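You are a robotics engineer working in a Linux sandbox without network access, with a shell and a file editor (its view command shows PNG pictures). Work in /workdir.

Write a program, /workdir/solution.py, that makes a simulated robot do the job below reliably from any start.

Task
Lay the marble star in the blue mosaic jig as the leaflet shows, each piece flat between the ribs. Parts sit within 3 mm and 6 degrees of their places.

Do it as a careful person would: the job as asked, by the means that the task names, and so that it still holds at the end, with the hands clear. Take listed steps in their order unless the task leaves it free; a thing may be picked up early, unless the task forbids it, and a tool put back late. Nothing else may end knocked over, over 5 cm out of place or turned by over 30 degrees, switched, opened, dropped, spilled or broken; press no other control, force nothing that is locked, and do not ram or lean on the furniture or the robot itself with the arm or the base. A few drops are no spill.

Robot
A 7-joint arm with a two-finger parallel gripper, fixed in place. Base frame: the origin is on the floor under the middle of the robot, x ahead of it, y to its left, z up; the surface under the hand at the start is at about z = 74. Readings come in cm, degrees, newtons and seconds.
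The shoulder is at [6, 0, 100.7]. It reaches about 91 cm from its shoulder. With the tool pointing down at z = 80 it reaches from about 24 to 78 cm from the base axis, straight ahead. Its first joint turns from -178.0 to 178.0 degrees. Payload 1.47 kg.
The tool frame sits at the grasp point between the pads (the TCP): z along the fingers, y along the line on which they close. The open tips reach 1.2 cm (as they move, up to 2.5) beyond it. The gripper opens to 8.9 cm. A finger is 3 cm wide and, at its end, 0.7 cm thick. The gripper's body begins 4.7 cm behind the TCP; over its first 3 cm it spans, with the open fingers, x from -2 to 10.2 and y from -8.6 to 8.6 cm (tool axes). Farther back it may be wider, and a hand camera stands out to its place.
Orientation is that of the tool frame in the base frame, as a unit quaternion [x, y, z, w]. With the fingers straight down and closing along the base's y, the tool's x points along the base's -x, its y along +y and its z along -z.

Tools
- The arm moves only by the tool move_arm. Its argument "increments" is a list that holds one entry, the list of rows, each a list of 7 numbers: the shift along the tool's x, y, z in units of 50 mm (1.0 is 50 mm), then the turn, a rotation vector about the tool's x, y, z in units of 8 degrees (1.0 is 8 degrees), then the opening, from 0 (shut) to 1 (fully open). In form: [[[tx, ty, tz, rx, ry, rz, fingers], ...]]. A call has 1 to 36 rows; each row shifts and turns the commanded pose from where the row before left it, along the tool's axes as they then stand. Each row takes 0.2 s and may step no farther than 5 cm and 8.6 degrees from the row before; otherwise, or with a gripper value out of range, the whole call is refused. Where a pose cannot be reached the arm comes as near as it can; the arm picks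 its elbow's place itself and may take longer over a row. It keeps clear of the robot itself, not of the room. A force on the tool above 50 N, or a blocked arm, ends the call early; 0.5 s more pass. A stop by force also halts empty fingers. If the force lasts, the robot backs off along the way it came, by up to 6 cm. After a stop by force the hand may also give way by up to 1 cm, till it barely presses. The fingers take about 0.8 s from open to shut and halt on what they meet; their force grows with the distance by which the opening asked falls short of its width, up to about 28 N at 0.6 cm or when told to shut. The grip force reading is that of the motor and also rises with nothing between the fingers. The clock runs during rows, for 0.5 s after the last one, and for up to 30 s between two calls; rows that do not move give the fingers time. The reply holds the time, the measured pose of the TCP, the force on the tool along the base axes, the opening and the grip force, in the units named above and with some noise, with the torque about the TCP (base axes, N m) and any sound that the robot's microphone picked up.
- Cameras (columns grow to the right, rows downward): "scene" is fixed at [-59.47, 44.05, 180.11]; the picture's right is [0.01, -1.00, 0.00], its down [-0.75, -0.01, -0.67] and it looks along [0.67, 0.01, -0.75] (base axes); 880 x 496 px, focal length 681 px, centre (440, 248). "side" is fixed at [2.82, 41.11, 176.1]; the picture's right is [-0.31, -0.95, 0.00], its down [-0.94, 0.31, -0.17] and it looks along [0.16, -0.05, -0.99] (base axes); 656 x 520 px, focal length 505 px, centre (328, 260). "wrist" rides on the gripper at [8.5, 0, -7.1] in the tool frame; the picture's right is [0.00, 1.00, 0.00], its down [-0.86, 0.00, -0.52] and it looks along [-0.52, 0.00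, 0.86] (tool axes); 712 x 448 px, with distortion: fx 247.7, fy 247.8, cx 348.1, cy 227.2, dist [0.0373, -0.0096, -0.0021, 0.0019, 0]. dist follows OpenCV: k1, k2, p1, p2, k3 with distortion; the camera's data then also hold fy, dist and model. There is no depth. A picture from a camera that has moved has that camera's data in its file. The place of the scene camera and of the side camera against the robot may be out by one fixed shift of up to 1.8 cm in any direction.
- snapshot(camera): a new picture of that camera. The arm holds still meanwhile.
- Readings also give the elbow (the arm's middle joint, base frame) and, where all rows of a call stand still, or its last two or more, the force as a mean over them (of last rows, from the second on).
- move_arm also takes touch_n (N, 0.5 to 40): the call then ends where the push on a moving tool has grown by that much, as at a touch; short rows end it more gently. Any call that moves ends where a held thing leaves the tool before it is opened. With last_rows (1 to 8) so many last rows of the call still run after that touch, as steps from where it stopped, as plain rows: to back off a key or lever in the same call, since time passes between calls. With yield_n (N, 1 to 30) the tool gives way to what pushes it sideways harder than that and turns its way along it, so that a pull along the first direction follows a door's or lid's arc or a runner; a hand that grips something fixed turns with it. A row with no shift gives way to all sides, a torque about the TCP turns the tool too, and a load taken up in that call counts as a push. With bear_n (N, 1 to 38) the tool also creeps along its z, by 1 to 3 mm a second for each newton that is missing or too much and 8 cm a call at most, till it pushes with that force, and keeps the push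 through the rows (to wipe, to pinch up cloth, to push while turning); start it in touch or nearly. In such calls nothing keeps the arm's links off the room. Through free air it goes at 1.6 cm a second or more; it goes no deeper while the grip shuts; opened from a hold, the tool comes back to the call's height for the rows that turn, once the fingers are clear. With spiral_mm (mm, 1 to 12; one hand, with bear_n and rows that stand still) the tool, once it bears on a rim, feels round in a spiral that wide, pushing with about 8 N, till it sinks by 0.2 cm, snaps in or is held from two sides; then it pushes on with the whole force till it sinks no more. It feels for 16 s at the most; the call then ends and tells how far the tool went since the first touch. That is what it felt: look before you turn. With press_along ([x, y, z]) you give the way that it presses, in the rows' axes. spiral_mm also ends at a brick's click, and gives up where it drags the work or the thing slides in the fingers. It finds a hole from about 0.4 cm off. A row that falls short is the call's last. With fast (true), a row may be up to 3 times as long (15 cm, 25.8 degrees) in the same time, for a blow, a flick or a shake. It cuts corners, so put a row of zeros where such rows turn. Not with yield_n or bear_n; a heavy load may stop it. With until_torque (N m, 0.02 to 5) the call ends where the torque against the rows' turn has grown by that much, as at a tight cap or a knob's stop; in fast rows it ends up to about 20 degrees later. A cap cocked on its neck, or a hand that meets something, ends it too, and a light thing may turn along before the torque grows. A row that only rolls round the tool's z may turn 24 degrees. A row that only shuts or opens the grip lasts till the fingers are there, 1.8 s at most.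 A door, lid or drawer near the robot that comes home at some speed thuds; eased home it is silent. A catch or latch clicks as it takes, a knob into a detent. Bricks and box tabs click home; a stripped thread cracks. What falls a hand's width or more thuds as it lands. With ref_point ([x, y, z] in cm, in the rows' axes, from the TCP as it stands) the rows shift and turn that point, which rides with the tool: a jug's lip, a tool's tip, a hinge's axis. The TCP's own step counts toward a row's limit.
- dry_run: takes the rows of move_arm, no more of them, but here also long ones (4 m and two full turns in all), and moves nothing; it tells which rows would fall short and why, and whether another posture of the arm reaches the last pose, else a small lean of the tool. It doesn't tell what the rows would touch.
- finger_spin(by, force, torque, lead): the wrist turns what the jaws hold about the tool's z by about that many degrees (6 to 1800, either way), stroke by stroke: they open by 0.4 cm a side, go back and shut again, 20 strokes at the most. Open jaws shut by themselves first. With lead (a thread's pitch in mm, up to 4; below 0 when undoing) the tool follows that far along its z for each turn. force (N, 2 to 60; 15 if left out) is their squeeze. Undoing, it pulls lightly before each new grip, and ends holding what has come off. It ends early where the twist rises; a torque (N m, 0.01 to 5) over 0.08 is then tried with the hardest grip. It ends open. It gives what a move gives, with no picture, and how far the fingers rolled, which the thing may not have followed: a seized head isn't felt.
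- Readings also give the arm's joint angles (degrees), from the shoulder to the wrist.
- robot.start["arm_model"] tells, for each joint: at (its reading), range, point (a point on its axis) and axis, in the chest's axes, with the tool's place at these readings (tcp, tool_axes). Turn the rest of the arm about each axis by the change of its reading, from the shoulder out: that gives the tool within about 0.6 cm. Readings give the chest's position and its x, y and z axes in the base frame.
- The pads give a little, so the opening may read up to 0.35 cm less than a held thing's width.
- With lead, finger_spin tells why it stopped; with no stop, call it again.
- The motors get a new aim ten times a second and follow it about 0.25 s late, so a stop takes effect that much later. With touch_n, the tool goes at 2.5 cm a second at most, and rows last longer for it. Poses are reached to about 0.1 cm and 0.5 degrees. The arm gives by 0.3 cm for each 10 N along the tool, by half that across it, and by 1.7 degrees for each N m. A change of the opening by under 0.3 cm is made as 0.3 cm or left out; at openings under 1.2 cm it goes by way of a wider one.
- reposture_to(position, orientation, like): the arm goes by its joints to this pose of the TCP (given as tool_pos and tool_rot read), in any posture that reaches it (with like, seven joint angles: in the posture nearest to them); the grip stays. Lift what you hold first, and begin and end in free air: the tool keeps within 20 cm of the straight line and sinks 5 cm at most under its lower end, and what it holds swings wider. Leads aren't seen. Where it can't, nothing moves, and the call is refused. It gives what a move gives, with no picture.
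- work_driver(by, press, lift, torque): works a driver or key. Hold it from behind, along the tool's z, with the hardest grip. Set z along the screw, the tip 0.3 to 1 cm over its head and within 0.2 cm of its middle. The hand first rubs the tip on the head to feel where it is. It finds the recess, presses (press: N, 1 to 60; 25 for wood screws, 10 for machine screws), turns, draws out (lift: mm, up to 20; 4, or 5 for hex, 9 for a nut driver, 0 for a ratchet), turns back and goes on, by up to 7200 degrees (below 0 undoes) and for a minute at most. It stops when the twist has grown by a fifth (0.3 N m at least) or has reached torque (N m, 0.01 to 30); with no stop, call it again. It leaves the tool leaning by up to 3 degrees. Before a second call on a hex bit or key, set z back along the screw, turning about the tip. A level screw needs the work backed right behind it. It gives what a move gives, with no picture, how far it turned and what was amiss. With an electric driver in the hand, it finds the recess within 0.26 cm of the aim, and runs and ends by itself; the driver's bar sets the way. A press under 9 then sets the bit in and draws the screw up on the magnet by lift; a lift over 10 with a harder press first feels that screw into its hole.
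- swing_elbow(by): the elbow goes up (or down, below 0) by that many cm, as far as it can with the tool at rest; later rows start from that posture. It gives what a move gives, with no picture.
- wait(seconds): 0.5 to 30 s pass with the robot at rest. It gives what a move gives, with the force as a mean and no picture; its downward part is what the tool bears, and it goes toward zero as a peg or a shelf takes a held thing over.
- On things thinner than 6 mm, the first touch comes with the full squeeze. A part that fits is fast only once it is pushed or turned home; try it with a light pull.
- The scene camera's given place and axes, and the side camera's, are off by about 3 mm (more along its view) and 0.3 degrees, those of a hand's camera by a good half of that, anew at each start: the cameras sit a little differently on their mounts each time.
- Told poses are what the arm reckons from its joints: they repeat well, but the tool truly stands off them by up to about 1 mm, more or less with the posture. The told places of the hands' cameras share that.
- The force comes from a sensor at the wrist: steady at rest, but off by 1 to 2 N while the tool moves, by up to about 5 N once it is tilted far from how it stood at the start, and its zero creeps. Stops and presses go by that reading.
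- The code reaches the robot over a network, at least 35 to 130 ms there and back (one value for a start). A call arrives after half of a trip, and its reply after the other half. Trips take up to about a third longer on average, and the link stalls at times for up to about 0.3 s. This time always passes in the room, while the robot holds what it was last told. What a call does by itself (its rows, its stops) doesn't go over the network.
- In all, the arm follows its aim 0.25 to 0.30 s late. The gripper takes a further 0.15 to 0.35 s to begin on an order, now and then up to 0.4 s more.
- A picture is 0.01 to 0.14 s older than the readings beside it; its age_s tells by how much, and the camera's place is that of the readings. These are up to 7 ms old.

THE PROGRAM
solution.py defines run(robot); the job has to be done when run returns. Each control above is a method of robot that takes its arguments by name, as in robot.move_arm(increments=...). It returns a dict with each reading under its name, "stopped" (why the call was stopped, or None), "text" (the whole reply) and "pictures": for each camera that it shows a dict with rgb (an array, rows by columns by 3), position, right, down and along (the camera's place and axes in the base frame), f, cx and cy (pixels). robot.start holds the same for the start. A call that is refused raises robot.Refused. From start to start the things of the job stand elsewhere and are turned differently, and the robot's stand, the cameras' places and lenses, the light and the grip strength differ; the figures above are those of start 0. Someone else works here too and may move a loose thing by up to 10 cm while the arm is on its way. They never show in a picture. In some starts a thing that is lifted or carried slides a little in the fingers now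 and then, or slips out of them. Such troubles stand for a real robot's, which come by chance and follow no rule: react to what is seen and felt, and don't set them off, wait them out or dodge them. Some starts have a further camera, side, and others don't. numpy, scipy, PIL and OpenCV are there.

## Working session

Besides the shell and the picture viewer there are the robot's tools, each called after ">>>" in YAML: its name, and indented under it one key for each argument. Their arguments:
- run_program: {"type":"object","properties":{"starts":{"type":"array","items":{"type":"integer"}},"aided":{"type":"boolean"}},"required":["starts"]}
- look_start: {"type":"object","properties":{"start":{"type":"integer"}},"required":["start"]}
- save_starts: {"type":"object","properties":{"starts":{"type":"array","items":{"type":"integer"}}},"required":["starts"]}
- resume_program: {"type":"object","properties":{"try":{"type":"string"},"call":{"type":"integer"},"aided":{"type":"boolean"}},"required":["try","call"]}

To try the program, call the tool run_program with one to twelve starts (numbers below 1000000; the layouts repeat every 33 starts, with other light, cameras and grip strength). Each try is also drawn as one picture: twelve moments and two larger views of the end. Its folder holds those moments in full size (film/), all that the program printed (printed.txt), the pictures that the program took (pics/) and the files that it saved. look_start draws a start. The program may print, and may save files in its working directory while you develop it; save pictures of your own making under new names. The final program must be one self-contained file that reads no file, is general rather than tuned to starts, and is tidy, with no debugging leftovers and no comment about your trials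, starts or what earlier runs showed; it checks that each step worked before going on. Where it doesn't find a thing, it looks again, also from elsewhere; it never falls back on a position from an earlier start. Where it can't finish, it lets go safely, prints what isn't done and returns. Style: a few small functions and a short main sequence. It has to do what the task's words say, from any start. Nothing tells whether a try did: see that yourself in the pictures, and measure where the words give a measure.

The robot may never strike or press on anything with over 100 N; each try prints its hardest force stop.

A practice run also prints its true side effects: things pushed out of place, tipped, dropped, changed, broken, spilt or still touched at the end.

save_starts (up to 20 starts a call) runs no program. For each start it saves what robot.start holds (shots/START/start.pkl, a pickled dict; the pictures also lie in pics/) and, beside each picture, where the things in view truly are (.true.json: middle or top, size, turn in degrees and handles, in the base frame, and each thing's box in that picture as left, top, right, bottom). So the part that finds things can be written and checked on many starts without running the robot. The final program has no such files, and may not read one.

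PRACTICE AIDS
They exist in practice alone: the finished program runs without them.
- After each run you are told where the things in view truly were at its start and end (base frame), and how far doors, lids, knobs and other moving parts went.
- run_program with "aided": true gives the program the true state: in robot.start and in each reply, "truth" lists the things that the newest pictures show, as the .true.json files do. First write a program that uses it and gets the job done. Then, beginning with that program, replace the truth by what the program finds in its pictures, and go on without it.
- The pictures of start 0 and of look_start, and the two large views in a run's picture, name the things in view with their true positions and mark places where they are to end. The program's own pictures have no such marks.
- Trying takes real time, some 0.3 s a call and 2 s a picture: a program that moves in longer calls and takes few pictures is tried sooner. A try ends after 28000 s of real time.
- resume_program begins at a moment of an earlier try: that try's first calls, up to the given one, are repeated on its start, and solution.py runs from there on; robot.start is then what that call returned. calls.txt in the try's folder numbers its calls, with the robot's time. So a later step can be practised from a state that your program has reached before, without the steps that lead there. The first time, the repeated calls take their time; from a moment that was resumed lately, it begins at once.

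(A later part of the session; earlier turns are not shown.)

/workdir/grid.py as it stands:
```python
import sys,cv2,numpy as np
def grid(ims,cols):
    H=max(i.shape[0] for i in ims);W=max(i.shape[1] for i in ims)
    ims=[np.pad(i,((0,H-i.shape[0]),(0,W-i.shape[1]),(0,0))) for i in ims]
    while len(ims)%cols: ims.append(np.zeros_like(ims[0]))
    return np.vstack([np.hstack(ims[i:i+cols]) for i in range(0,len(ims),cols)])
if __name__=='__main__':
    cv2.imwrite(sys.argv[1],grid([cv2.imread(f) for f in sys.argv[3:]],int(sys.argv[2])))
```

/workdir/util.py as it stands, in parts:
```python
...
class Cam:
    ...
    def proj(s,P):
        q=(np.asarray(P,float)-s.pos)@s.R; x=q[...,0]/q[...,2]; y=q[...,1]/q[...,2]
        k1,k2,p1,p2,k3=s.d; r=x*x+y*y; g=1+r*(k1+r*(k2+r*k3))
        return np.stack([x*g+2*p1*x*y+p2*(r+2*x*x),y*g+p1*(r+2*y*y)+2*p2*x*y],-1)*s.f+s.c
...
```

View /workdir/v/a.png

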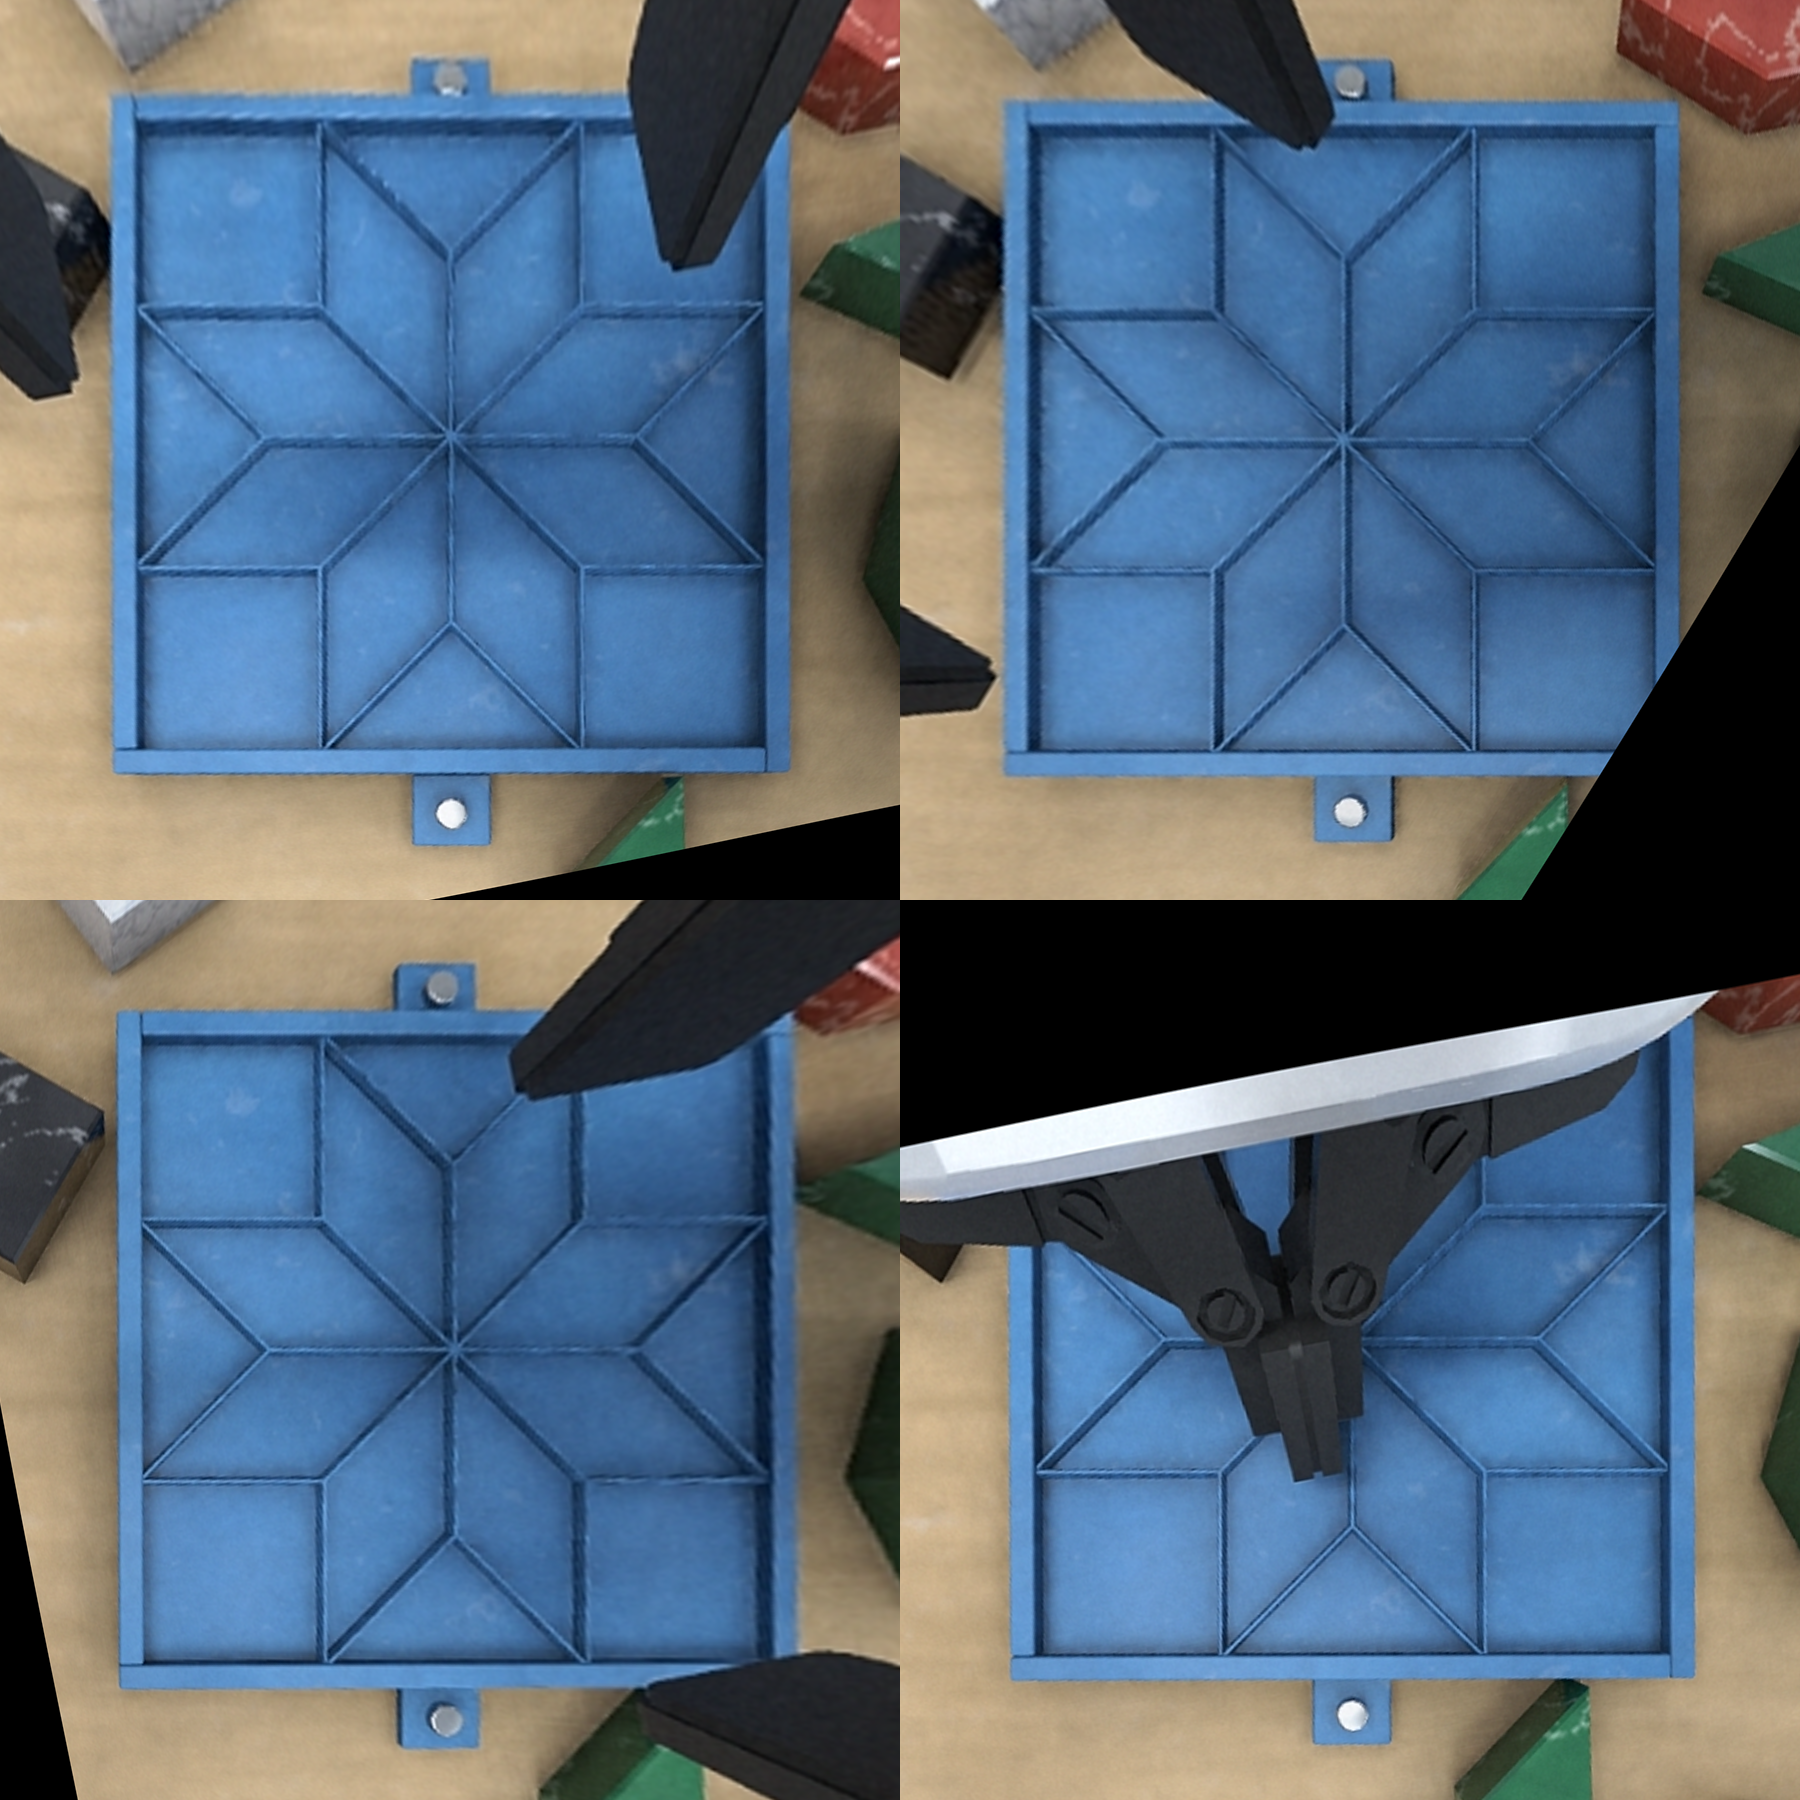

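```bash
cd /workdir; cat > base.py <<'E'
import time, pickle
import numpy as np
from scipy.spatial.transform import Rotation as Ro
np.set_printoptions(precision=2,suppress=True,linewidth=200)
def wrap(a): return (a+180)%360-180
def azim(p): return np.degrees(np.arctan2(p[1],p[0]-6))
def attitude(p, rho, lean=0.0, pitch=0.0):
    return (Ro.from_euler('z', azim(p), degrees=True)*Ro.from_euler('y',-lean,degrees=True)*Ro.from_euler('z',rho,degrees=True)*Ro.from_euler('x',180,degrees=True)*Ro.from_euler('y',pitch,degrees=True)).as_matrix()
def tip(w):
    return 1.2+np.sqrt(5.5**2-(3.5465-(8.89-w)/2)**2)-4.204
class Arm:
    def __init__(s, robot):
        s.r = robot; s.last = robot.start; s.w = 8.89; s.log = []; s.sync()
    def sync(s):
        s.p,s.R=s.pose(); s.rho=wrap(np.degrees(np.arctan2(s.R[1,0],s.R[0,0]))-azim(s.p)); s.lean=0; s.pitch=0
    def pose(s):
        return np.array(s.last['tool_pos']), Ro.from_quat(s.last['tool_rot']).as_matrix()
    def show(s,tag):
        p1, R1 = s.pose(); l=s.last
        print(tag, s.p, round(s.rho), 'err', p1 - s.p, np.degrees(Ro.from_matrix(R1 @ s.R.T).as_rotvec()), l['stopped'], l['clock'], 'w',l['gripper_width'],l['gripper_force'],'F',l['contact_force'], np.round(l['joint angles']).astype(int))
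    def go(s, p=None, rho=None, lean=None, pitch=None, w=None, step=4, rest=1, **kw):
        if w is not None: s.w = w
        a=np.r_[s.p,s.rho,s.lean,s.pitch]; b=a.copy()
        if p is not None: b[:3]=p
        for i,v in ((3,rho),(4,lean),(5,pitch)):
            if v is not None: b[i]=v
        n=int(max(1,np.ceil(np.linalg.norm(b[:3]-a[:3])/step),np.ceil((np.abs(b[3:]-a[3:]).sum()+abs(wrap(azim(b)-azim(a)))*1.3)/7.5)))
        rows=[]
        for i in range(1,n+1):
            c=a+(b-a)*i/n; R=attitude(c,*c[3:])
            rows.append([*(s.R.T@(c[:3]-s.p)/5),*(np.degrees(Ro.from_matrix(s.R.T@R).as_rotvec())/8),s.w/8.89]); s.p,s.R=c[:3],R
        rows+=[[0]*6+[s.w/8.89]]*rest
        s.rho,s.lean,s.pitch=b[3:]
        for i in range(0,len(rows),36):
            s.last = s.r.move_arm(increments=[[[float(x) for x in r] for r in rows[i:i+36]]], **kw)
            if s.last['stopped']: break
        s.show('go')
        if s.last['stopped']: s.p=s.pose()[0]
    def snap(s, cam='wrist',tag=''):
        r = s.r.snapshot(camera=cam)
        s.log.append((dict(s.last, pictures=None,tag=tag), dict(r, pictures={k: dict(v) for k, v in r['pictures'].items()})))
        return r
E
cat base.py > solution.py; cat >> solution.py <<'E'
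def run(robot):
    a = Arm(robot)
    J = np.array([32.4, 45.6, 74])
    a.go(J+[0,0,12],90)
    for i in range(3): a.go()
    for d in (0.03,0.03,0.03,-0.03,-0.03,-0.1,0.3): a.go(a.p+[d,0,0])
    for d in (0.2,0.2,-0.2,-0.2): a.go(rho=a.rho+d)
    a.go(rest=6)
    for rho in (140,160,175,185,140,90,0,-90,-140,-160,-180,-90):
        a.go(rho=rho); print('   elbow',a.last['elbow'])
        if rho in (140,90,0,-90,-140): a.snap(tag='jig')
    a.last=robot.swing_elbow(by=20); a.show('swing')
    # tip heights on bare table
    P=np.array([20.5,42.0,78.0])
    a.go(P+[0,0,5],-90)
    for w in (0,3.4,5.0):
        a.go(P,w=w,rest=4)
        a.go([P[0],P[1],74+tip(w)+0.3])
        for dz in (0.1,0.0,-0.1,-0.2):
            a.go([P[0],P[1],74+tip(w)+dz],rest=3)
        a.go(P)
    a.go(P-[0,0,2.5],step=0.1,touch_n=3); print(a.last['text'])
    a.go(P+[0,0,5],w=0)
    # drag far triangle
    T=np.array([64.1,44.9,75.8]); lean=15
    u=np.r_[np.cos(np.radians(azim(T))),np.sin(np.radians(azim(T))),0]
    zt=u*np.sin(np.radians(lean))-np.r_[0,0,np.cos(np.radians(lean))]
    a.go(T-zt*2.5+[0,0,5],-90,lean); a.snap()
    a.go(T-zt*2.5+[0,0,0.6])
    a.go(T-zt*2.5-[0,0,0.5],step=0.1,touch_n=3)
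    a.go(rest=3)
    a.go(a.p-u*5,step=1); a.snap(); 
    a.go(a.p+[0,0,5]); r=a.snap()
    print([ (t['centre'],t['yaw']) for t in r['truth'] if 'tri' in t['name']])
    pickle.dump(a.log, open('log.pkl', 'wb'))
    print('\n'*3+'.'*2500)
E
```

```text
(no output)
```

>>> run_program:
  starts: [0]
  aided: true

```text
start 0: the program ran to its end; ended at 92 s after 69 calls; force stops 0; side effects: none; picture: runs/004_start0/film.png
truly, at the start (base frame, cm): green marble diamond middle [11.3, 40.3, 74.9], turned 146.0 degrees; red marble diamond middle [16.5, 58.8, 74.9], turned 132.0 degrees; green marble diamond middle [40.2, 33.0, 74.9], turned 51.0 degrees; red marble diamond middle [49.6, 45.4, 74.9], turned 125.0 degrees; green marble diamond middle [46.7, 38.6, 74.9], turned 134.0 degrees; red marble diamond middle [28.2, 24.1, 74.9], turned 49.0 degrees; green marble diamond middle [26.0, 32.5, 74.9], turned -156.0 degrees; red marble diamond middle [15.2, 28.6, 74.9], turned 147.0 degrees; white marble triangle middle [12.4, 51.6, 74.9], turned -176.0 degrees; white marble triangle middle [33.3, 19.3, 74.9], turned 147.0 degrees; white marble triangle middle [35.2, 62.3, 74.9], turned 36.0 degrees; white marble triangle middle [64.1, 44.9, 74.9], turned 80.0 degrees; black marble square middle [-0.2, 55.0, 74.9], turned 154.0 degrees; black marble square middle [42.0, 22.1, 74.9], turned 120.0 degrees; black marble square middle [26.9, 59.5, 74.9], turned 105.0 degrees; black marble square middle [54.5, 30.6, 74.9], turned -56.0 degrees
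truly, at the end (base frame, cm): green marble diamond middle [11.3, 40.3, 74.9], turned 146.0 degrees; red marble diamond middle [16.5, 58.8, 74.9], turned 132.0 degrees; green marble diamond middle [40.2, 33.0, 74.9], turned 51.0 degrees; red marble diamond middle [49.6, 45.4, 74.9], turned 125.0 degrees; green marble diamond middle [46.7, 38.6, 74.9], turned 134.0 degrees; red marble diamond middle [28.2, 24.1, 74.9], turned 49.0 degrees; green marble diamond middle [26.0, 32.5, 74.9], turned -156.0 degrees; red marble diamond middle [15.2, 28.6, 74.9], turned 147.0 degrees; white marble triangle middle [12.4, 51.6, 74.9], turned -176.0 degrees; white marble triangle middle [33.3, 19.3, 74.9], turned 147.0 degrees; white marble triangle middle [35.2, 62.3, 74.9], turned 36.0 degrees; white marble triangle middle [64.1, 45.0, 74.9], turned 80.0 degrees; black marble square middle [-0.2, 55.0, 74.9], turned 154.0 degrees; black marble square middle [42.0, 22.1, 74.9], turned 120.0 degrees; black marble square middle [26.9, 59.5, 74.9], turned 105.0 degrees; black marble square middle [54.5, 30.6, 74.9], turned -56.0 degrees
.......................................................................................................................................................................................................................................................................................................................................................................................................................................................................................................................................................................................................................................................................................................................................................................................................................................................................................................................................................................................................................................................................................................................................................................................................................................................................................................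............................................................................................................................................................................................................................................................................................................................................................................................................................................................................................................................................................................................................................................................................................................................................................................................................................................................................................................................................................................................................................................................................................................................................................................................................................................................................................
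```

```bash
cd /workdir; R=$(ls -d runs/* | tail -1); echo $R; cut -c1-220 $R/printed.txt | sed 's/  */ /g; s/None //' | head -n -3
```

```text
runs/004_start0
go [32.4 45.6 86. ] 90 err [-0.08 -0.07 -0.06] [ 0.17 0.19 -0.2 ] 2.4 w 8.88 0.0 F [0.0, -0.1, -0.4] [ 54 18 7 113 -2 49 -88]
go [32.4 45.6 86. ] 90 err [-0.05 -0.08 -0.01] [ 0.17 0.19 -0.2 ] 3.4 w 8.88 0.1 F [-0.1, 0.0, -0.4] [ 54 18 7 113 -2 49 -88]
go [32.4 45.6 86. ] 90 err [-0.05 -0.08 -0.02] [ 0.17 0.19 -0.2 ] 4.5 w 8.88 0.1 F [-0.1, 0.0, -0.3] [ 54 18 7 113 -2 49 -88]
go [32.4 45.6 86. ] 90 err [-0.05 -0.08 -0.02] [ 0.17 0.19 -0.2 ] 5.5 w 8.88 0.0 F [-0.1, 0.0, -0.3] [ 54 18 7 113 -2 49 -88]
go [32.43 45.6 86. ] 90 err [ 0.02 -0.07 -0.04] [ 0.17 0.19 -0.17] 6.5 w 8.88 0.1 F [0.1, 0.2, -0.2] [ 54 18 7 113 -2 49 -88]
go [32.46 45.6 86. ] 90 err [-0.02 -0.06 -0.04] [ 0.17 0.19 -0.14] 7.5 w 8.88 0.1 F [0.2, 0.2, -0.1] [ 54 18 7 113 -2 49 -88]
go [32.49 45.6 86. ] 90 err [-0.05 -0.06 -0.04] [ 0.17 0.19 -0.12] 8.6 w 8.88 0.0 F [0.2, 0.1, -0.2] [ 54 18 7 113 -2 49 -88]
go [32.46 45.6 86. ] 90 err [-0.02 -0.06 -0.04] [ 0.17 0.19 -0.14] 9.6 w 8.88 0.1 F [0.2, 0.1, -0.2] [ 54 18 7 113 -2 49 -88]
go [32.43 45.6 86. ] 90 err [ 0.01 -0.06 -0.04] [ 0.17 0.19 -0.17] 10.6 w 8.88 0.0 F [0.2, 0.2, -0.1] [ 54 18 7 113 -2 49 -88]
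go [32.33 45.6 86. ] 90 err [ 0. -0.06 -0.02] [ 0.17 0.19 -0.27] 11.7 w 8.88 0.0 F [0.0, 0.1, 0.1] [ 54 18 7 113 -2 49 -88]
go [32.63 45.6 86. ] 90 err [-0.04 -0.08 -0.03] [0.17 0.19 0.02] 12.7 w 8.88 0.0 F [0.1, 0.1, -0.2] [ 53 18 7 113 -2 50 -88]
go [32.63 45.6 86. ] 90 err [-0.05 -0.08 -0.03] [ 0.17 0.19 -0.18] 13.7 w 8.88 0.1 F [0.0, 0.0, -0.3] [ 53 18 7 113 -2 49 -88]
go [32.63 45.6 86. ] 90 err [-0.05 -0.08 -0.03] [ 0.17 0.19 -0.38] 14.7 w 8.88 0.1 F [0.0, 0.1, -0.3] [ 53 18 7 113 -2 49 -88]
go [32.63 45.6 86. ] 90 err [-0.05 -0.08 -0.03] [ 0.17 0.19 -0.18] 15.8 w 8.88 0.0 F [0.1, 0.0, -0.2] [ 53 18 7 113 -2 49 -88]
go [32.63 45.6 86. ] 90 err [-0.05 -0.08 -0.03] [0.17 0.19 0.02] 16.8 w 8.88 0.1 F [0.1, 0.0, -0.2] [ 53 18 7 113 -2 49 -88]
go [32.63 45.6 86. ] 90 err [-0.05 -0.08 -0.03] [0.17 0.19 0.02] 18.8 w 8.88 0.1 F [0.0, 0.1, -0.3] [ 53 18 7 113 -2 49 -88]
go [32.63 45.6 86. ] 140 err [ 0.03 -0.04 -0.04] [ 0.21 0.15 -0.15] 21.1 w 8.88 0.0 F [0.2, -0.1, -0.3] [ 48 18 12 112 -5 50 -137]
 elbow [14.62, 11.3, 126.89]
go [32.63 45.6 86. ] 160 err [-0.01 -0.01 0. ] [ 0.11 0.04 -0.09] 22.6 w 8.88 0.1 F [0.0, -0.2, -0.3] [ 46 19 15 112 -6 50 -156]
 elbow [14.91, 11.09, 126.8]
go [32.63 45.6 86. ] 175 err [ 0. -0.02 0.01] [0.1 0.05 0.05] 23.8 w 8.88 0.0 F [0.1, 0.3, 0.1] [ 43 19 18 112 -7 50 -170]
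 elbow [15.3, 10.89, 126.79]
go [32.63 45.6 86. ] 185 err [ 0.02 -0.03 -0.03] [-0. -0. -0.13] 25.0 w 8.88 0.1 F [0.2, 0.1, -0.2] [ 31 21 31 112 -14 51 -175]
 elbow [17.19, 9.79, 126.52]
go [32.63 45.6 86. ] 140 err [ 0.02 -0.04 -0.02] [ 0.09 0.13 -0.02] 27.1 w 8.88 0.1 F [0.2, -0.1, -0.1] [ 36 20 25 112 -11 50 -133]
 elbow [16.31, 10.29, 126.71]
go [32.63 45.6 86. ] 90 err [-0.04 -0.03 -0.02] [0.03 0.11 0.02] 29.4 w 8.88 0.1 F [0.4, 0.2, -0.4] [ 42 19 19 112 -8 50 -85]
 elbow [15.41, 10.81, 126.78]
go [32.63 45.6 86. ] 0 err [-0.03 -0.01 -0.04] [0. 0. 0.03] 32.7 w 8.88 0.0 F [-0.1, 0.3, 0.2] [ 53 18 8 112 -3 50 2]
 elbow [14.01, 11.61, 126.9]
go [32.63 45.6 86. ] -90 err [-0.02 -0.02 -0.04] [ 0. -0. -0.1] 36.2 w 8.88 0.0 F [0.0, 0.0, -0.2] [ 66 18 -6 112 3 50 88]
 elbow [12.3, 12.6, 126.89]
go [32.63 45.6 86. ] -140 err [ 0.02 -0.08 -0.04] [0.07 0.09 0.1 ] 38.5 w 8.88 0.0 F [0.2, 0.1, -0.2] [ 71 18 -12 112 5 50 136]
 elbow [11.61, 13.0, 126.92]
go [32.63 45.6 86. ] -160 err [-0.01 0. -0.01] [ 0.25 0.06 -0.02] 40.0 w 8.88 0.1 F [-0.2, 0.2, -0.2] [ 73 19 -15 112 6 50 156]
 elbow [11.3, 13.2, 126.9]
go [32.63 45.6 86. ] -180 err [-0.06 -0.03 0. ] [-0. -0. 0.03] 41.4 w 8.88 0.0 F [0.0, 0.1, -0.1] [ 76 19 -17 112 7 50 175]
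 elbow [11.0, 13.39, 126.81]
go [32.63 45.6 86. ] -90 err [-0.05 -0.04 -0.04] [-0.06 -0.22 0.02] 44.7 w 8.88 0.0 F [0.0, 0.0, -0.2] [ 66 18 -7 112 2 50 88]
 elbow [12.31, 12.61, 126.9]
swing [32.63 45.6 86. ] -90 err [-0.03 -0.05 -0.04] [-0.06 -0.22 -0.1 ] 45.7 w 8.88 0.0 F [0.1, 0.0, -0.2] [ 66 18 -7 112 2 50 88]
go [20.5 42. 83. ] -90 err [-0.01 -0.06 -0.03] [ 0.08 -0.25 -0.07] 47.3 w 8.88 0.1 F [0.0, 0.3, -0.1] [ 72 7 -1 133 0 39 90]
go [20.5 42. 78. ] -90 err [-0.05 -0.06 -0.03] [-0.04 -0.23 0.05] 49.1 w 0.0 18.4 F [0.2, -0.1, 0.3] [ 71 14 0 134 0 32 90]
go [20.5 42. 76.72] -90 err [-0.04 -0.04 -0.01] [-0.04 -0.23 -0.07] 50.2 w 0.0 18.1 F [-0.2, -0.2, 0.6] [ 71 16 0 134 0 30 90]
go [20.5 42. 76.52] -90 err [-0.09 -0.05 0.12] [-0.04 -0.23 0.05] 51.6 w 0.0 18.2 F [-1.2, -1.5, 3.6] [ 71 16 0 134 0 29 90]
go [20.5 42. 76.42] -90 err [-0.09 -0.05 0.21] [-0.04 -0.23 0.05] 53.0 w 0.0 18.1 F [-2.4, -2.5, 5.8] [ 71 16 0 134 0 29 90]
go [20.5 42. 76.32] -90 err [-0.09 -0.09 0.14] [-0.02 -0.11 0.05] 54.5 w 0.0 18.1 F [-2.2, -2.3, 4.4] [ 71 16 0 134 0 29 90]
go [20.5 42. 76.22] -90 err [-0.09 -0.09 0.24] [-0.02 -0.11 0.05] 55.9 w 0.0 18.4 F [-2.6, -2.7, 5.7] [ 71 16 0 134 0 29 90]
go [20.5 42. 78. ] -90 err [-0.04 -0.04 -0.04] [-0.04 -0.23 0.05] 56.9 w 0.0 18.7 F [0.1, -0.1, 0.0] [ 71 14 0 134 0 31 90]
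go [20.5 42. 78. ] -90 err [-0.04 -0.04 -0.05] [-0.04 -0.23 0.05] 58.9 w 3.4 0.1 F [0.1, -0.1, 0.1] [ 71 14 0 134 0 31 90]
go [20.5 42. 76.74] -90 err [0.16 0.55 0.77] [ 1.09 -0.42 0.05] 60.0 w 3.56 3.1 F [0.5, 2.9, 10.7] [ 71 15 0 134 0 29 90]
go [20.5 42. 76.54] -90 err [0.19 0.67 0.9 ] [ 1.43 -0.47 0.05] 61.4 w 3.6 3.4 F [1.2, 4.1, 12.1] [ 71 16 0 134 0 29 90]
go [20.5 42. 76.44] -90 err [0.22 0.74 0.96] [ 1.54 -0.49 0.05] 62.8 w 3.6 3.3 F [1.0, 4.5, 12.4] [ 71 16 0 134 0 29 90]
go [20.5 42. 76.34] -90 err [0.25 0.8 1. ] [ 1.66 -0.51 -0.07] 64.2 w 3.64 4.0 F [2.3, 5.0, 13.3] [ 71 16 0 134 0 28 90]
go [20.5 42. 76.24] -90 err [0.26 0.81 1.09] [ 1.66 -0.51 -0.07] 65.7 w 3.64 4.5 F [1.8, 5.6, 13.7] [ 71 16 0 134 0 28 90]
go [20.5 42. 78. ] -90 err [-0.02 -0.06 0. ] [-0.04 -0.23 0.05] 66.7 w 3.4 0.1 F [-0.2, -0.2, -0.1] [ 71 14 0 134 0 32 90]
go [20.5 42. 78. ] -90 err [-0.02 -0.06 0.01] [-0.04 -0.23 0.05] 68.9 w 5.0 0.1 F [-0.1, -0.1, -0.1] [ 71 14 0 134 0 32 90]
go [20.5 42. 76.56] -90 err [0.16 0.52 0.74] [ 1.21 -0.43 0.05] 70.0 w 5.16 3.7 F [1.5, 3.0, 9.7] [ 71 16 0 134 0 29 90]
go [20.5 42. 76.36] -90 err [0.2 0.6 0.88] [ 1.54 -0.49 -0.07] 71.4 w 5.2 4.1 F [1.4, 3.6, 10.9] [ 71 16 0 134 0 28 90]
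go [20.5 42. 76.26] -90 err [0.22 0.7 0.88] [ 1.66 -0.51 -0.07] 72.8 w 5.24 4.9 F [1.5, 5.0, 12.3] [ 71 16 0 134 0 28 90]
go [20.5 42. 76.16] -90 err [0.23 0.72 0.96] [ 1.77 -0.53 -0.07] 74.2 w 5.24 5.0 F [2.5, 5.2, 12.9] [ 71 16 0 134 0 28 90]
go [20.5 42. 76.06] -90 err [0.25 0.82 1. ] [ 1.88 -0.55 -0.18] 75.7 w 5.28 5.7 F [2.2, 5.7, 13.4] [ 71 16 0 134 0 28 90]
go [20.5 42. 78. ] -90 err [ 0.03 -0.01 0.01] [ 0.08 -0.25 -0.07] 76.7 w 5.0 0.1 F [-0.1, 0.0, 0.0] [ 71 14 0 134 0 32 90]
go [20.5 42. 75.5] -90 err [0.02 0.03 2.09] [-0.02 -0.11 0.05] stopped in row 7: the force on the tool changed by as much as was asked; the commanded pose now lies on the row's line, as far along as the tool got 78.7 w
clock: 78.7
tool_pos: [20.52, 42.03, 77.59]
tool_rot: [0.986, -0.165, 0.001, 0.0]
contact_force: [-0.4, -0.4, 0.6]
torque: [0.01, -0.05, 0.0]
gripper_width: 5.0
gripper_force: 0.1
joint angles: [70.7, 14.8, 0.2, 134.2, -0.4, 30.9, 90.3]
elbow: [10.11, 11.9, 127.7]
joints allow a turn about the tool's z of: [90.0, -310.0]
chest position: [0.0, -0.0, 100.7]
chest axes: [[1.0, 0.0, 0.0], [0.0, 1.0, 0.0], [0.0, 0.0, 1.0]]
stopped in row 7: the force on the tool changed by as much as was asked; the commanded pose now lies on the row's line, as far along as the tool got
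go [20.5 42. 83. ] -90 err [-0.02 -0.11 0.02] [0.02 0.11 0.05] 80.4 w 0.0 22.5 F [-0.1, -0.3, 0.0] [ 70 7 1 133 0 40 90]
go [63.59 44.5 83.21] -90 err [-0.01 -0.07 -0.04] [-0.03 -0.03 -0.11] 83.5 w 0.0 22.6 F [-0.1, 0.0, -0.1] [44 50 -9 71 9 45 85]
go [63.59 44.5 78.81] -90 err [-0.03 -0.08 -0. ] [ 0.07 -0.08 -0.1 ] 85.0 w 0.0 22.4 F [0.0, -0.1, 0.4] [43 53 -8 72 10 40 85]
go [63.59 44.5 77.71] -90 err [-0.05 -0.07 0.56] [-0.03 -0.03 -0.11] stopped in row 9: the force on the tool changed by as much as was asked; the commanded pose now lies on the row's line, as far along as the tool got 
go [63.54 44.43 78.27] -90 err [0.01 0. 0. ] [-0.03 -0.03 -0.09] 88.8 w 0.0 22.5 F [0.1, 0.2, 0.3] [43 54 -8 72 10 40 85]
go [59.58 41.37 78.27] -90 err [-0.01 0.02 0. ] [-0.09 -0.14 0. ] 90.8 w 0.0 22.3 F [-0.1, 0.4, 0.0] [45 44 -8 90 10 31 84]
go [59.58 41.37 83.27] -90 err [ 0.02 -0.03 0.05] [-0.09 -0.14 0. ] 92.1 w 0.0 22.7 F [0.0, 0.2, 0.1] [45 39 -9 90 9 37 84]
[([12.4, 51.6, 74.9], -176.0), ([33.3, 19.3, 74.9], 147.0), ([35.2, 62.3, 74.9], 36.0), ([64.1, 45.0, 74.9], 80.0)]
```

```bash
cd /workdir; cat > jiggeo.py <<'E'
from util import *
from scipy.ndimage import map_coordinates, gaussian_filter1d
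from scipy.optimize import least_squares
from scipy.spatial.transform import Rotation as Ro
import copy
log=pickle.load(open('runs/003_start0/log.pkl','rb'))
l2=pickle.load(open('runs/004_start0/log.pkl','rb'))
cams=[Cam(r['pictures']['wrist']) for _,r in l2[:5]]+[Cam(r['pictures']['wrist']) for _,r in [log[0],log[1],log[4]]]
A=5.4
def rot(a): a=np.radians(a); return np.array([[np.cos(a),-np.sin(a),0],[np.sin(a),np.cos(a),0],[0,0,1]])
def model(g):
    ro,ri,zr,zb,a=g; P=[];N=[];K=[]
    t=np.linspace(-8.5,8.5,35)
    for k in range(4):
        R=rot(90*k)
        P.append(np.c_[t*0+ro,t,t*0+zr]@R.T);N+= [R[:,0]]*len(t);K+=[0]*len(t)
        P.append(np.c_[t*0+ri,t,t*0+zr]@R.T);N+= [-R[:,0]]*len(t);K+=[1]*len(t)
    s=np.linspace(.2,.8,6)[:,None]
    for k in range(8):
        u=rot(45*k)[:,0]
        for o,d in ((u*0,u),(u,rot(45*k+45)[:,0]),(u,rot(45*k-45)[:,0])):
            P.append((o+s*d)*a+[0,0,zb]);N+=[rot(90)@d]*len(s);K+=[2]*len(s)
    return np.vstack(P),np.array(N),np.array(K)
def corr(c,x):
    c=copy.copy(c); c.pos=c.pos+c.R@x[:3]; c.R=c.R@Ro.from_rotvec(np.radians(x[3:6])).as_matrix(); return c
def world(x):
    P,N,K=model(x[9:14]); R=rot(x[8]); return P@R.T+[x[6],x[7],74],N@R.T,K
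x=np.r_[np.zeros(6),32.45,45.45,45.2,10,9.3,1.1,0.7,5.4]
for srch in (5,3,2,1.5,1.5):
    obs=[]
    for c in cams:
        cc=corr(c,x); P,N,K=world(x); uv=cc.proj(P); T=N@rot(90).T
        t=cc.proj(P+T*.01)-uv; t/=np.linalg.norm(t,axis=1)[:,None]; n=np.c_[-t[:,1],t[:,0]]; n*=np.sign(((cc.proj(P+N*.01)-uv)*n).sum(1))[:,None]
        s=np.arange(-srch-1.5,srch+1.51,.25)
        q=uv[:,None,None]+s[None,:,None,None]*n[:,None,None]+np.arange(-2,3)[None,None,:,None]*t[:,None,None]
        pr=np.stack([map_coordinates(c.rgb[...,i].astype(float),[q[...,1],q[...,0]],order=3).mean(2) for i in range(3)],-1)
        Y=pr@[.3,.59,.11]; G=gaussian_filter1d(Y,1.5,axis=1,order=1)*4
        sc=np.where((K==0)[:,None],np.abs(G),np.where((K==1)[:,None],-G,-gaussian_filter1d(Y,2.5,axis=1,order=2)*16))
        sc[:,:6]=0;sc[:,-6:]=0
        j=sc.argmax(1).clip(1,len(s)-2); i=np.arange(len(j)); a,b,d=sc[i,j-1],sc[i,j],sc[i,j+1]
        off=s[j]+.25*(a-d)/(2*(a-2*b+d)-1e-9)
        ok=(b>3)&(j>6)&(j<len(s)-7)&(uv[:,0]>8)&(uv[:,0]<704)&(uv[:,1]>8)&(uv[:,1]<265)&(pr[:,:,2].max(1)>90)
        obs.append((ok,uv+off[:,None]*n,n))
    def res(x):
        P=world(x)[0]
        return np.concatenate([((corr(c,x).proj(P)-q)*n).sum(1)[ok] for c,(ok,q,n) in zip(cams,obs)]+[[(x[13]-5.4)*300]])
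    r=least_squares(res,x,loss='cauchy',f_scale=.3); x=r.x
    print(x,np.median(np.abs(r.fun)),len(r.fun))
P,N,K=world(x)
for c,(ok,q,n) in zip(cams,obs):
    def r1(d,sel): return ((corr(c,x).proj((P-[x[6],x[7],74])@rot(d[3]).T+[x[6],x[7],74]+d[:3])-q)*n).sum(1)[ok&sel]
    print(*[least_squares(r1,np.zeros(4),args=(sel,),loss='cauchy',f_scale=.3).x for sel in (K<2,K==2)])
pickle.dump(x,open('v/x.pkl','wb'))
# mean profile across ribs / inner rim in the ortho plane
E
python3 jiggeo.py
```

```text
[  0.01   -8.054  13.823   0.168  -0.135   0.297  32.435  45.641  44.82    9.77    9.101 -14.683 -14.78    5.385] 0.4515509961483658 1972
[ 0.086 -4.191  7.569  0.598 -0.19   0.486 32.455 45.727 44.622  9.782  9.114 -7.399 -7.498  5.4  ] 0.35890277394561854 1803
[ 0.321  3.998 -6.262  0.266 -0.831  1.7   32.511 45.798 43.229  9.767  9.099  8.729  8.684  5.378] 0.22855767605244653 1781
[ 0.229  0.774 -1.046  0.191 -0.312  0.71  32.478 45.866 44.356  9.77   9.11   2.586  2.515  5.39 ] 0.1635257787198534 1985
[ 0.162 -2.06   3.631  0.158  0.027  0.131 32.446 45.905 45.034  9.762  9.107 -2.877 -2.945  5.388] 0.16218629100801665 2369
[0.001 0.011 0.003 0.007] [-0.002  0.006  0.02  -0.044]
[-0.008  0.003 -0.008  0.049] [-0.013  0.     0.007 -0.007]
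[ 0.02  -0.037  0.007  0.035] [ 0.018 -0.024 -0.004 -0.004]
[-0.01   0.01  -0.004 -0.029] [-0.001  0.006  0.001  0.038]
[ 0.01  -0.007 -0.011 -0.024] [ 0.011 -0.002 -0.002  0.049]
[-0.011 -0.006 -0.003 -0.004] [-0.009 -0.017  0.046 -0.089]
[-0.006  0.01   0.007  0.069] [ 0.011  0.008 -0.023 -0.05 ]
[-0.014  0.006  0.031  0.046] [ 0.015  0.003 -0.019 -0.039]
```

```bash
cd /workdir; sed -i 's/+\[\[(x\[13\]-5.4)\*300\]\]/+[[(x[13]-5.4)*300, (x[:3]@[-0.517,0,0.856][::1]*0+x[1]*-0.517+x[2]*0.856)*100]]/; s/32.45,45.45,45.2,10,9.3,1.1,0.7,5.4/32.43,45.75,45.2,9.9,9.2,1.0,0.7,5.4/; s/for srch in (5,3,2,1.5,1.5)/for srch in (4,3,3,2,1.5,1.5)/' jiggeo.py; sed -i "s/r=least_squares(res,x,loss='cauchy',f_scale=.3); x=r.x/r=least_squares(res,x,loss='soft_l1',f_scale=.3); x=r.x/" jiggeo.py; cat >> jiggeo.py <<'E'
c=corr(cams[7],x); P,N,K=world(x); uv=c.proj(P); S=4
im=cv2.resize(c.rgb[20:270,70:400,::-1],None,fx=S,fy=S,interpolation=cv2.INTER_CUBIC)
for (u,v),k in zip(uv,K): cv2.circle(im,(int((u-70+.5)*S),int((v-20+.5)*S)),1,[(0,0,255),(0,255,255),(255,0,255)][k],-1)
cv2.imwrite('v/a.png',im)
E
python3 jiggeo.py
```

```text
[ 0.068  0.04   0.024  0.253  0.284 -0.108 32.451 45.889 45.333  9.867  9.199  1.093  0.951  5.432] 0.31578379710340504 2122
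[ 0.179  0.082  0.05   0.176 -0.031  0.269 32.456 45.901 44.884  9.786  9.125  1.262  1.185  5.4  ] 0.1798704543942503 2424
[ 0.182  0.083  0.05   0.177 -0.041  0.292 32.457 45.901 44.86   9.786  9.124  1.262  1.186  5.4  ] 0.18233759170964853 2414
[ 0.185  0.083  0.051  0.175 -0.051  0.308 32.457 45.901 44.838  9.784  9.124  1.264  1.189  5.4  ] 0.17865104721833455 2416
[ 0.186  0.083  0.051  0.174 -0.052  0.307 32.457 45.901 44.839  9.785  9.124  1.264  1.189  5.4  ] 0.17424702067912817 2413
[ 0.186  0.083  0.051  0.174 -0.052  0.307 32.457 45.901 44.838  9.785  9.124  1.264  1.189  5.4  ] 0.17429146558572137 2413
[ 0.005  0.007 -0.002  0.016] [ 0.004  0.002  0.018 -0.045]
[-0.011  0.    -0.014  0.057] [-0.014 -0.003  0.005 -0.007]
[ 0.022 -0.028  0.004  0.018] [ 0.023 -0.018 -0.007 -0.005]
[-0.012  0.018  0.001 -0.016] [-0.     0.01  -0.001  0.037]
[ 0.005 -0.005 -0.013 -0.002] [ 0.009 -0.003 -0.005  0.05 ]
[-0.016 -0.006 -0.023  0.003] [-0.011 -0.016  0.029 -0.089]
[-0.008  0.014  0.007  0.087] [ 0.013  0.011 -0.023 -0.053]
[-0.024  0.007  0.035  0.048] [ 0.008  0.    -0.009 -0.045]
```

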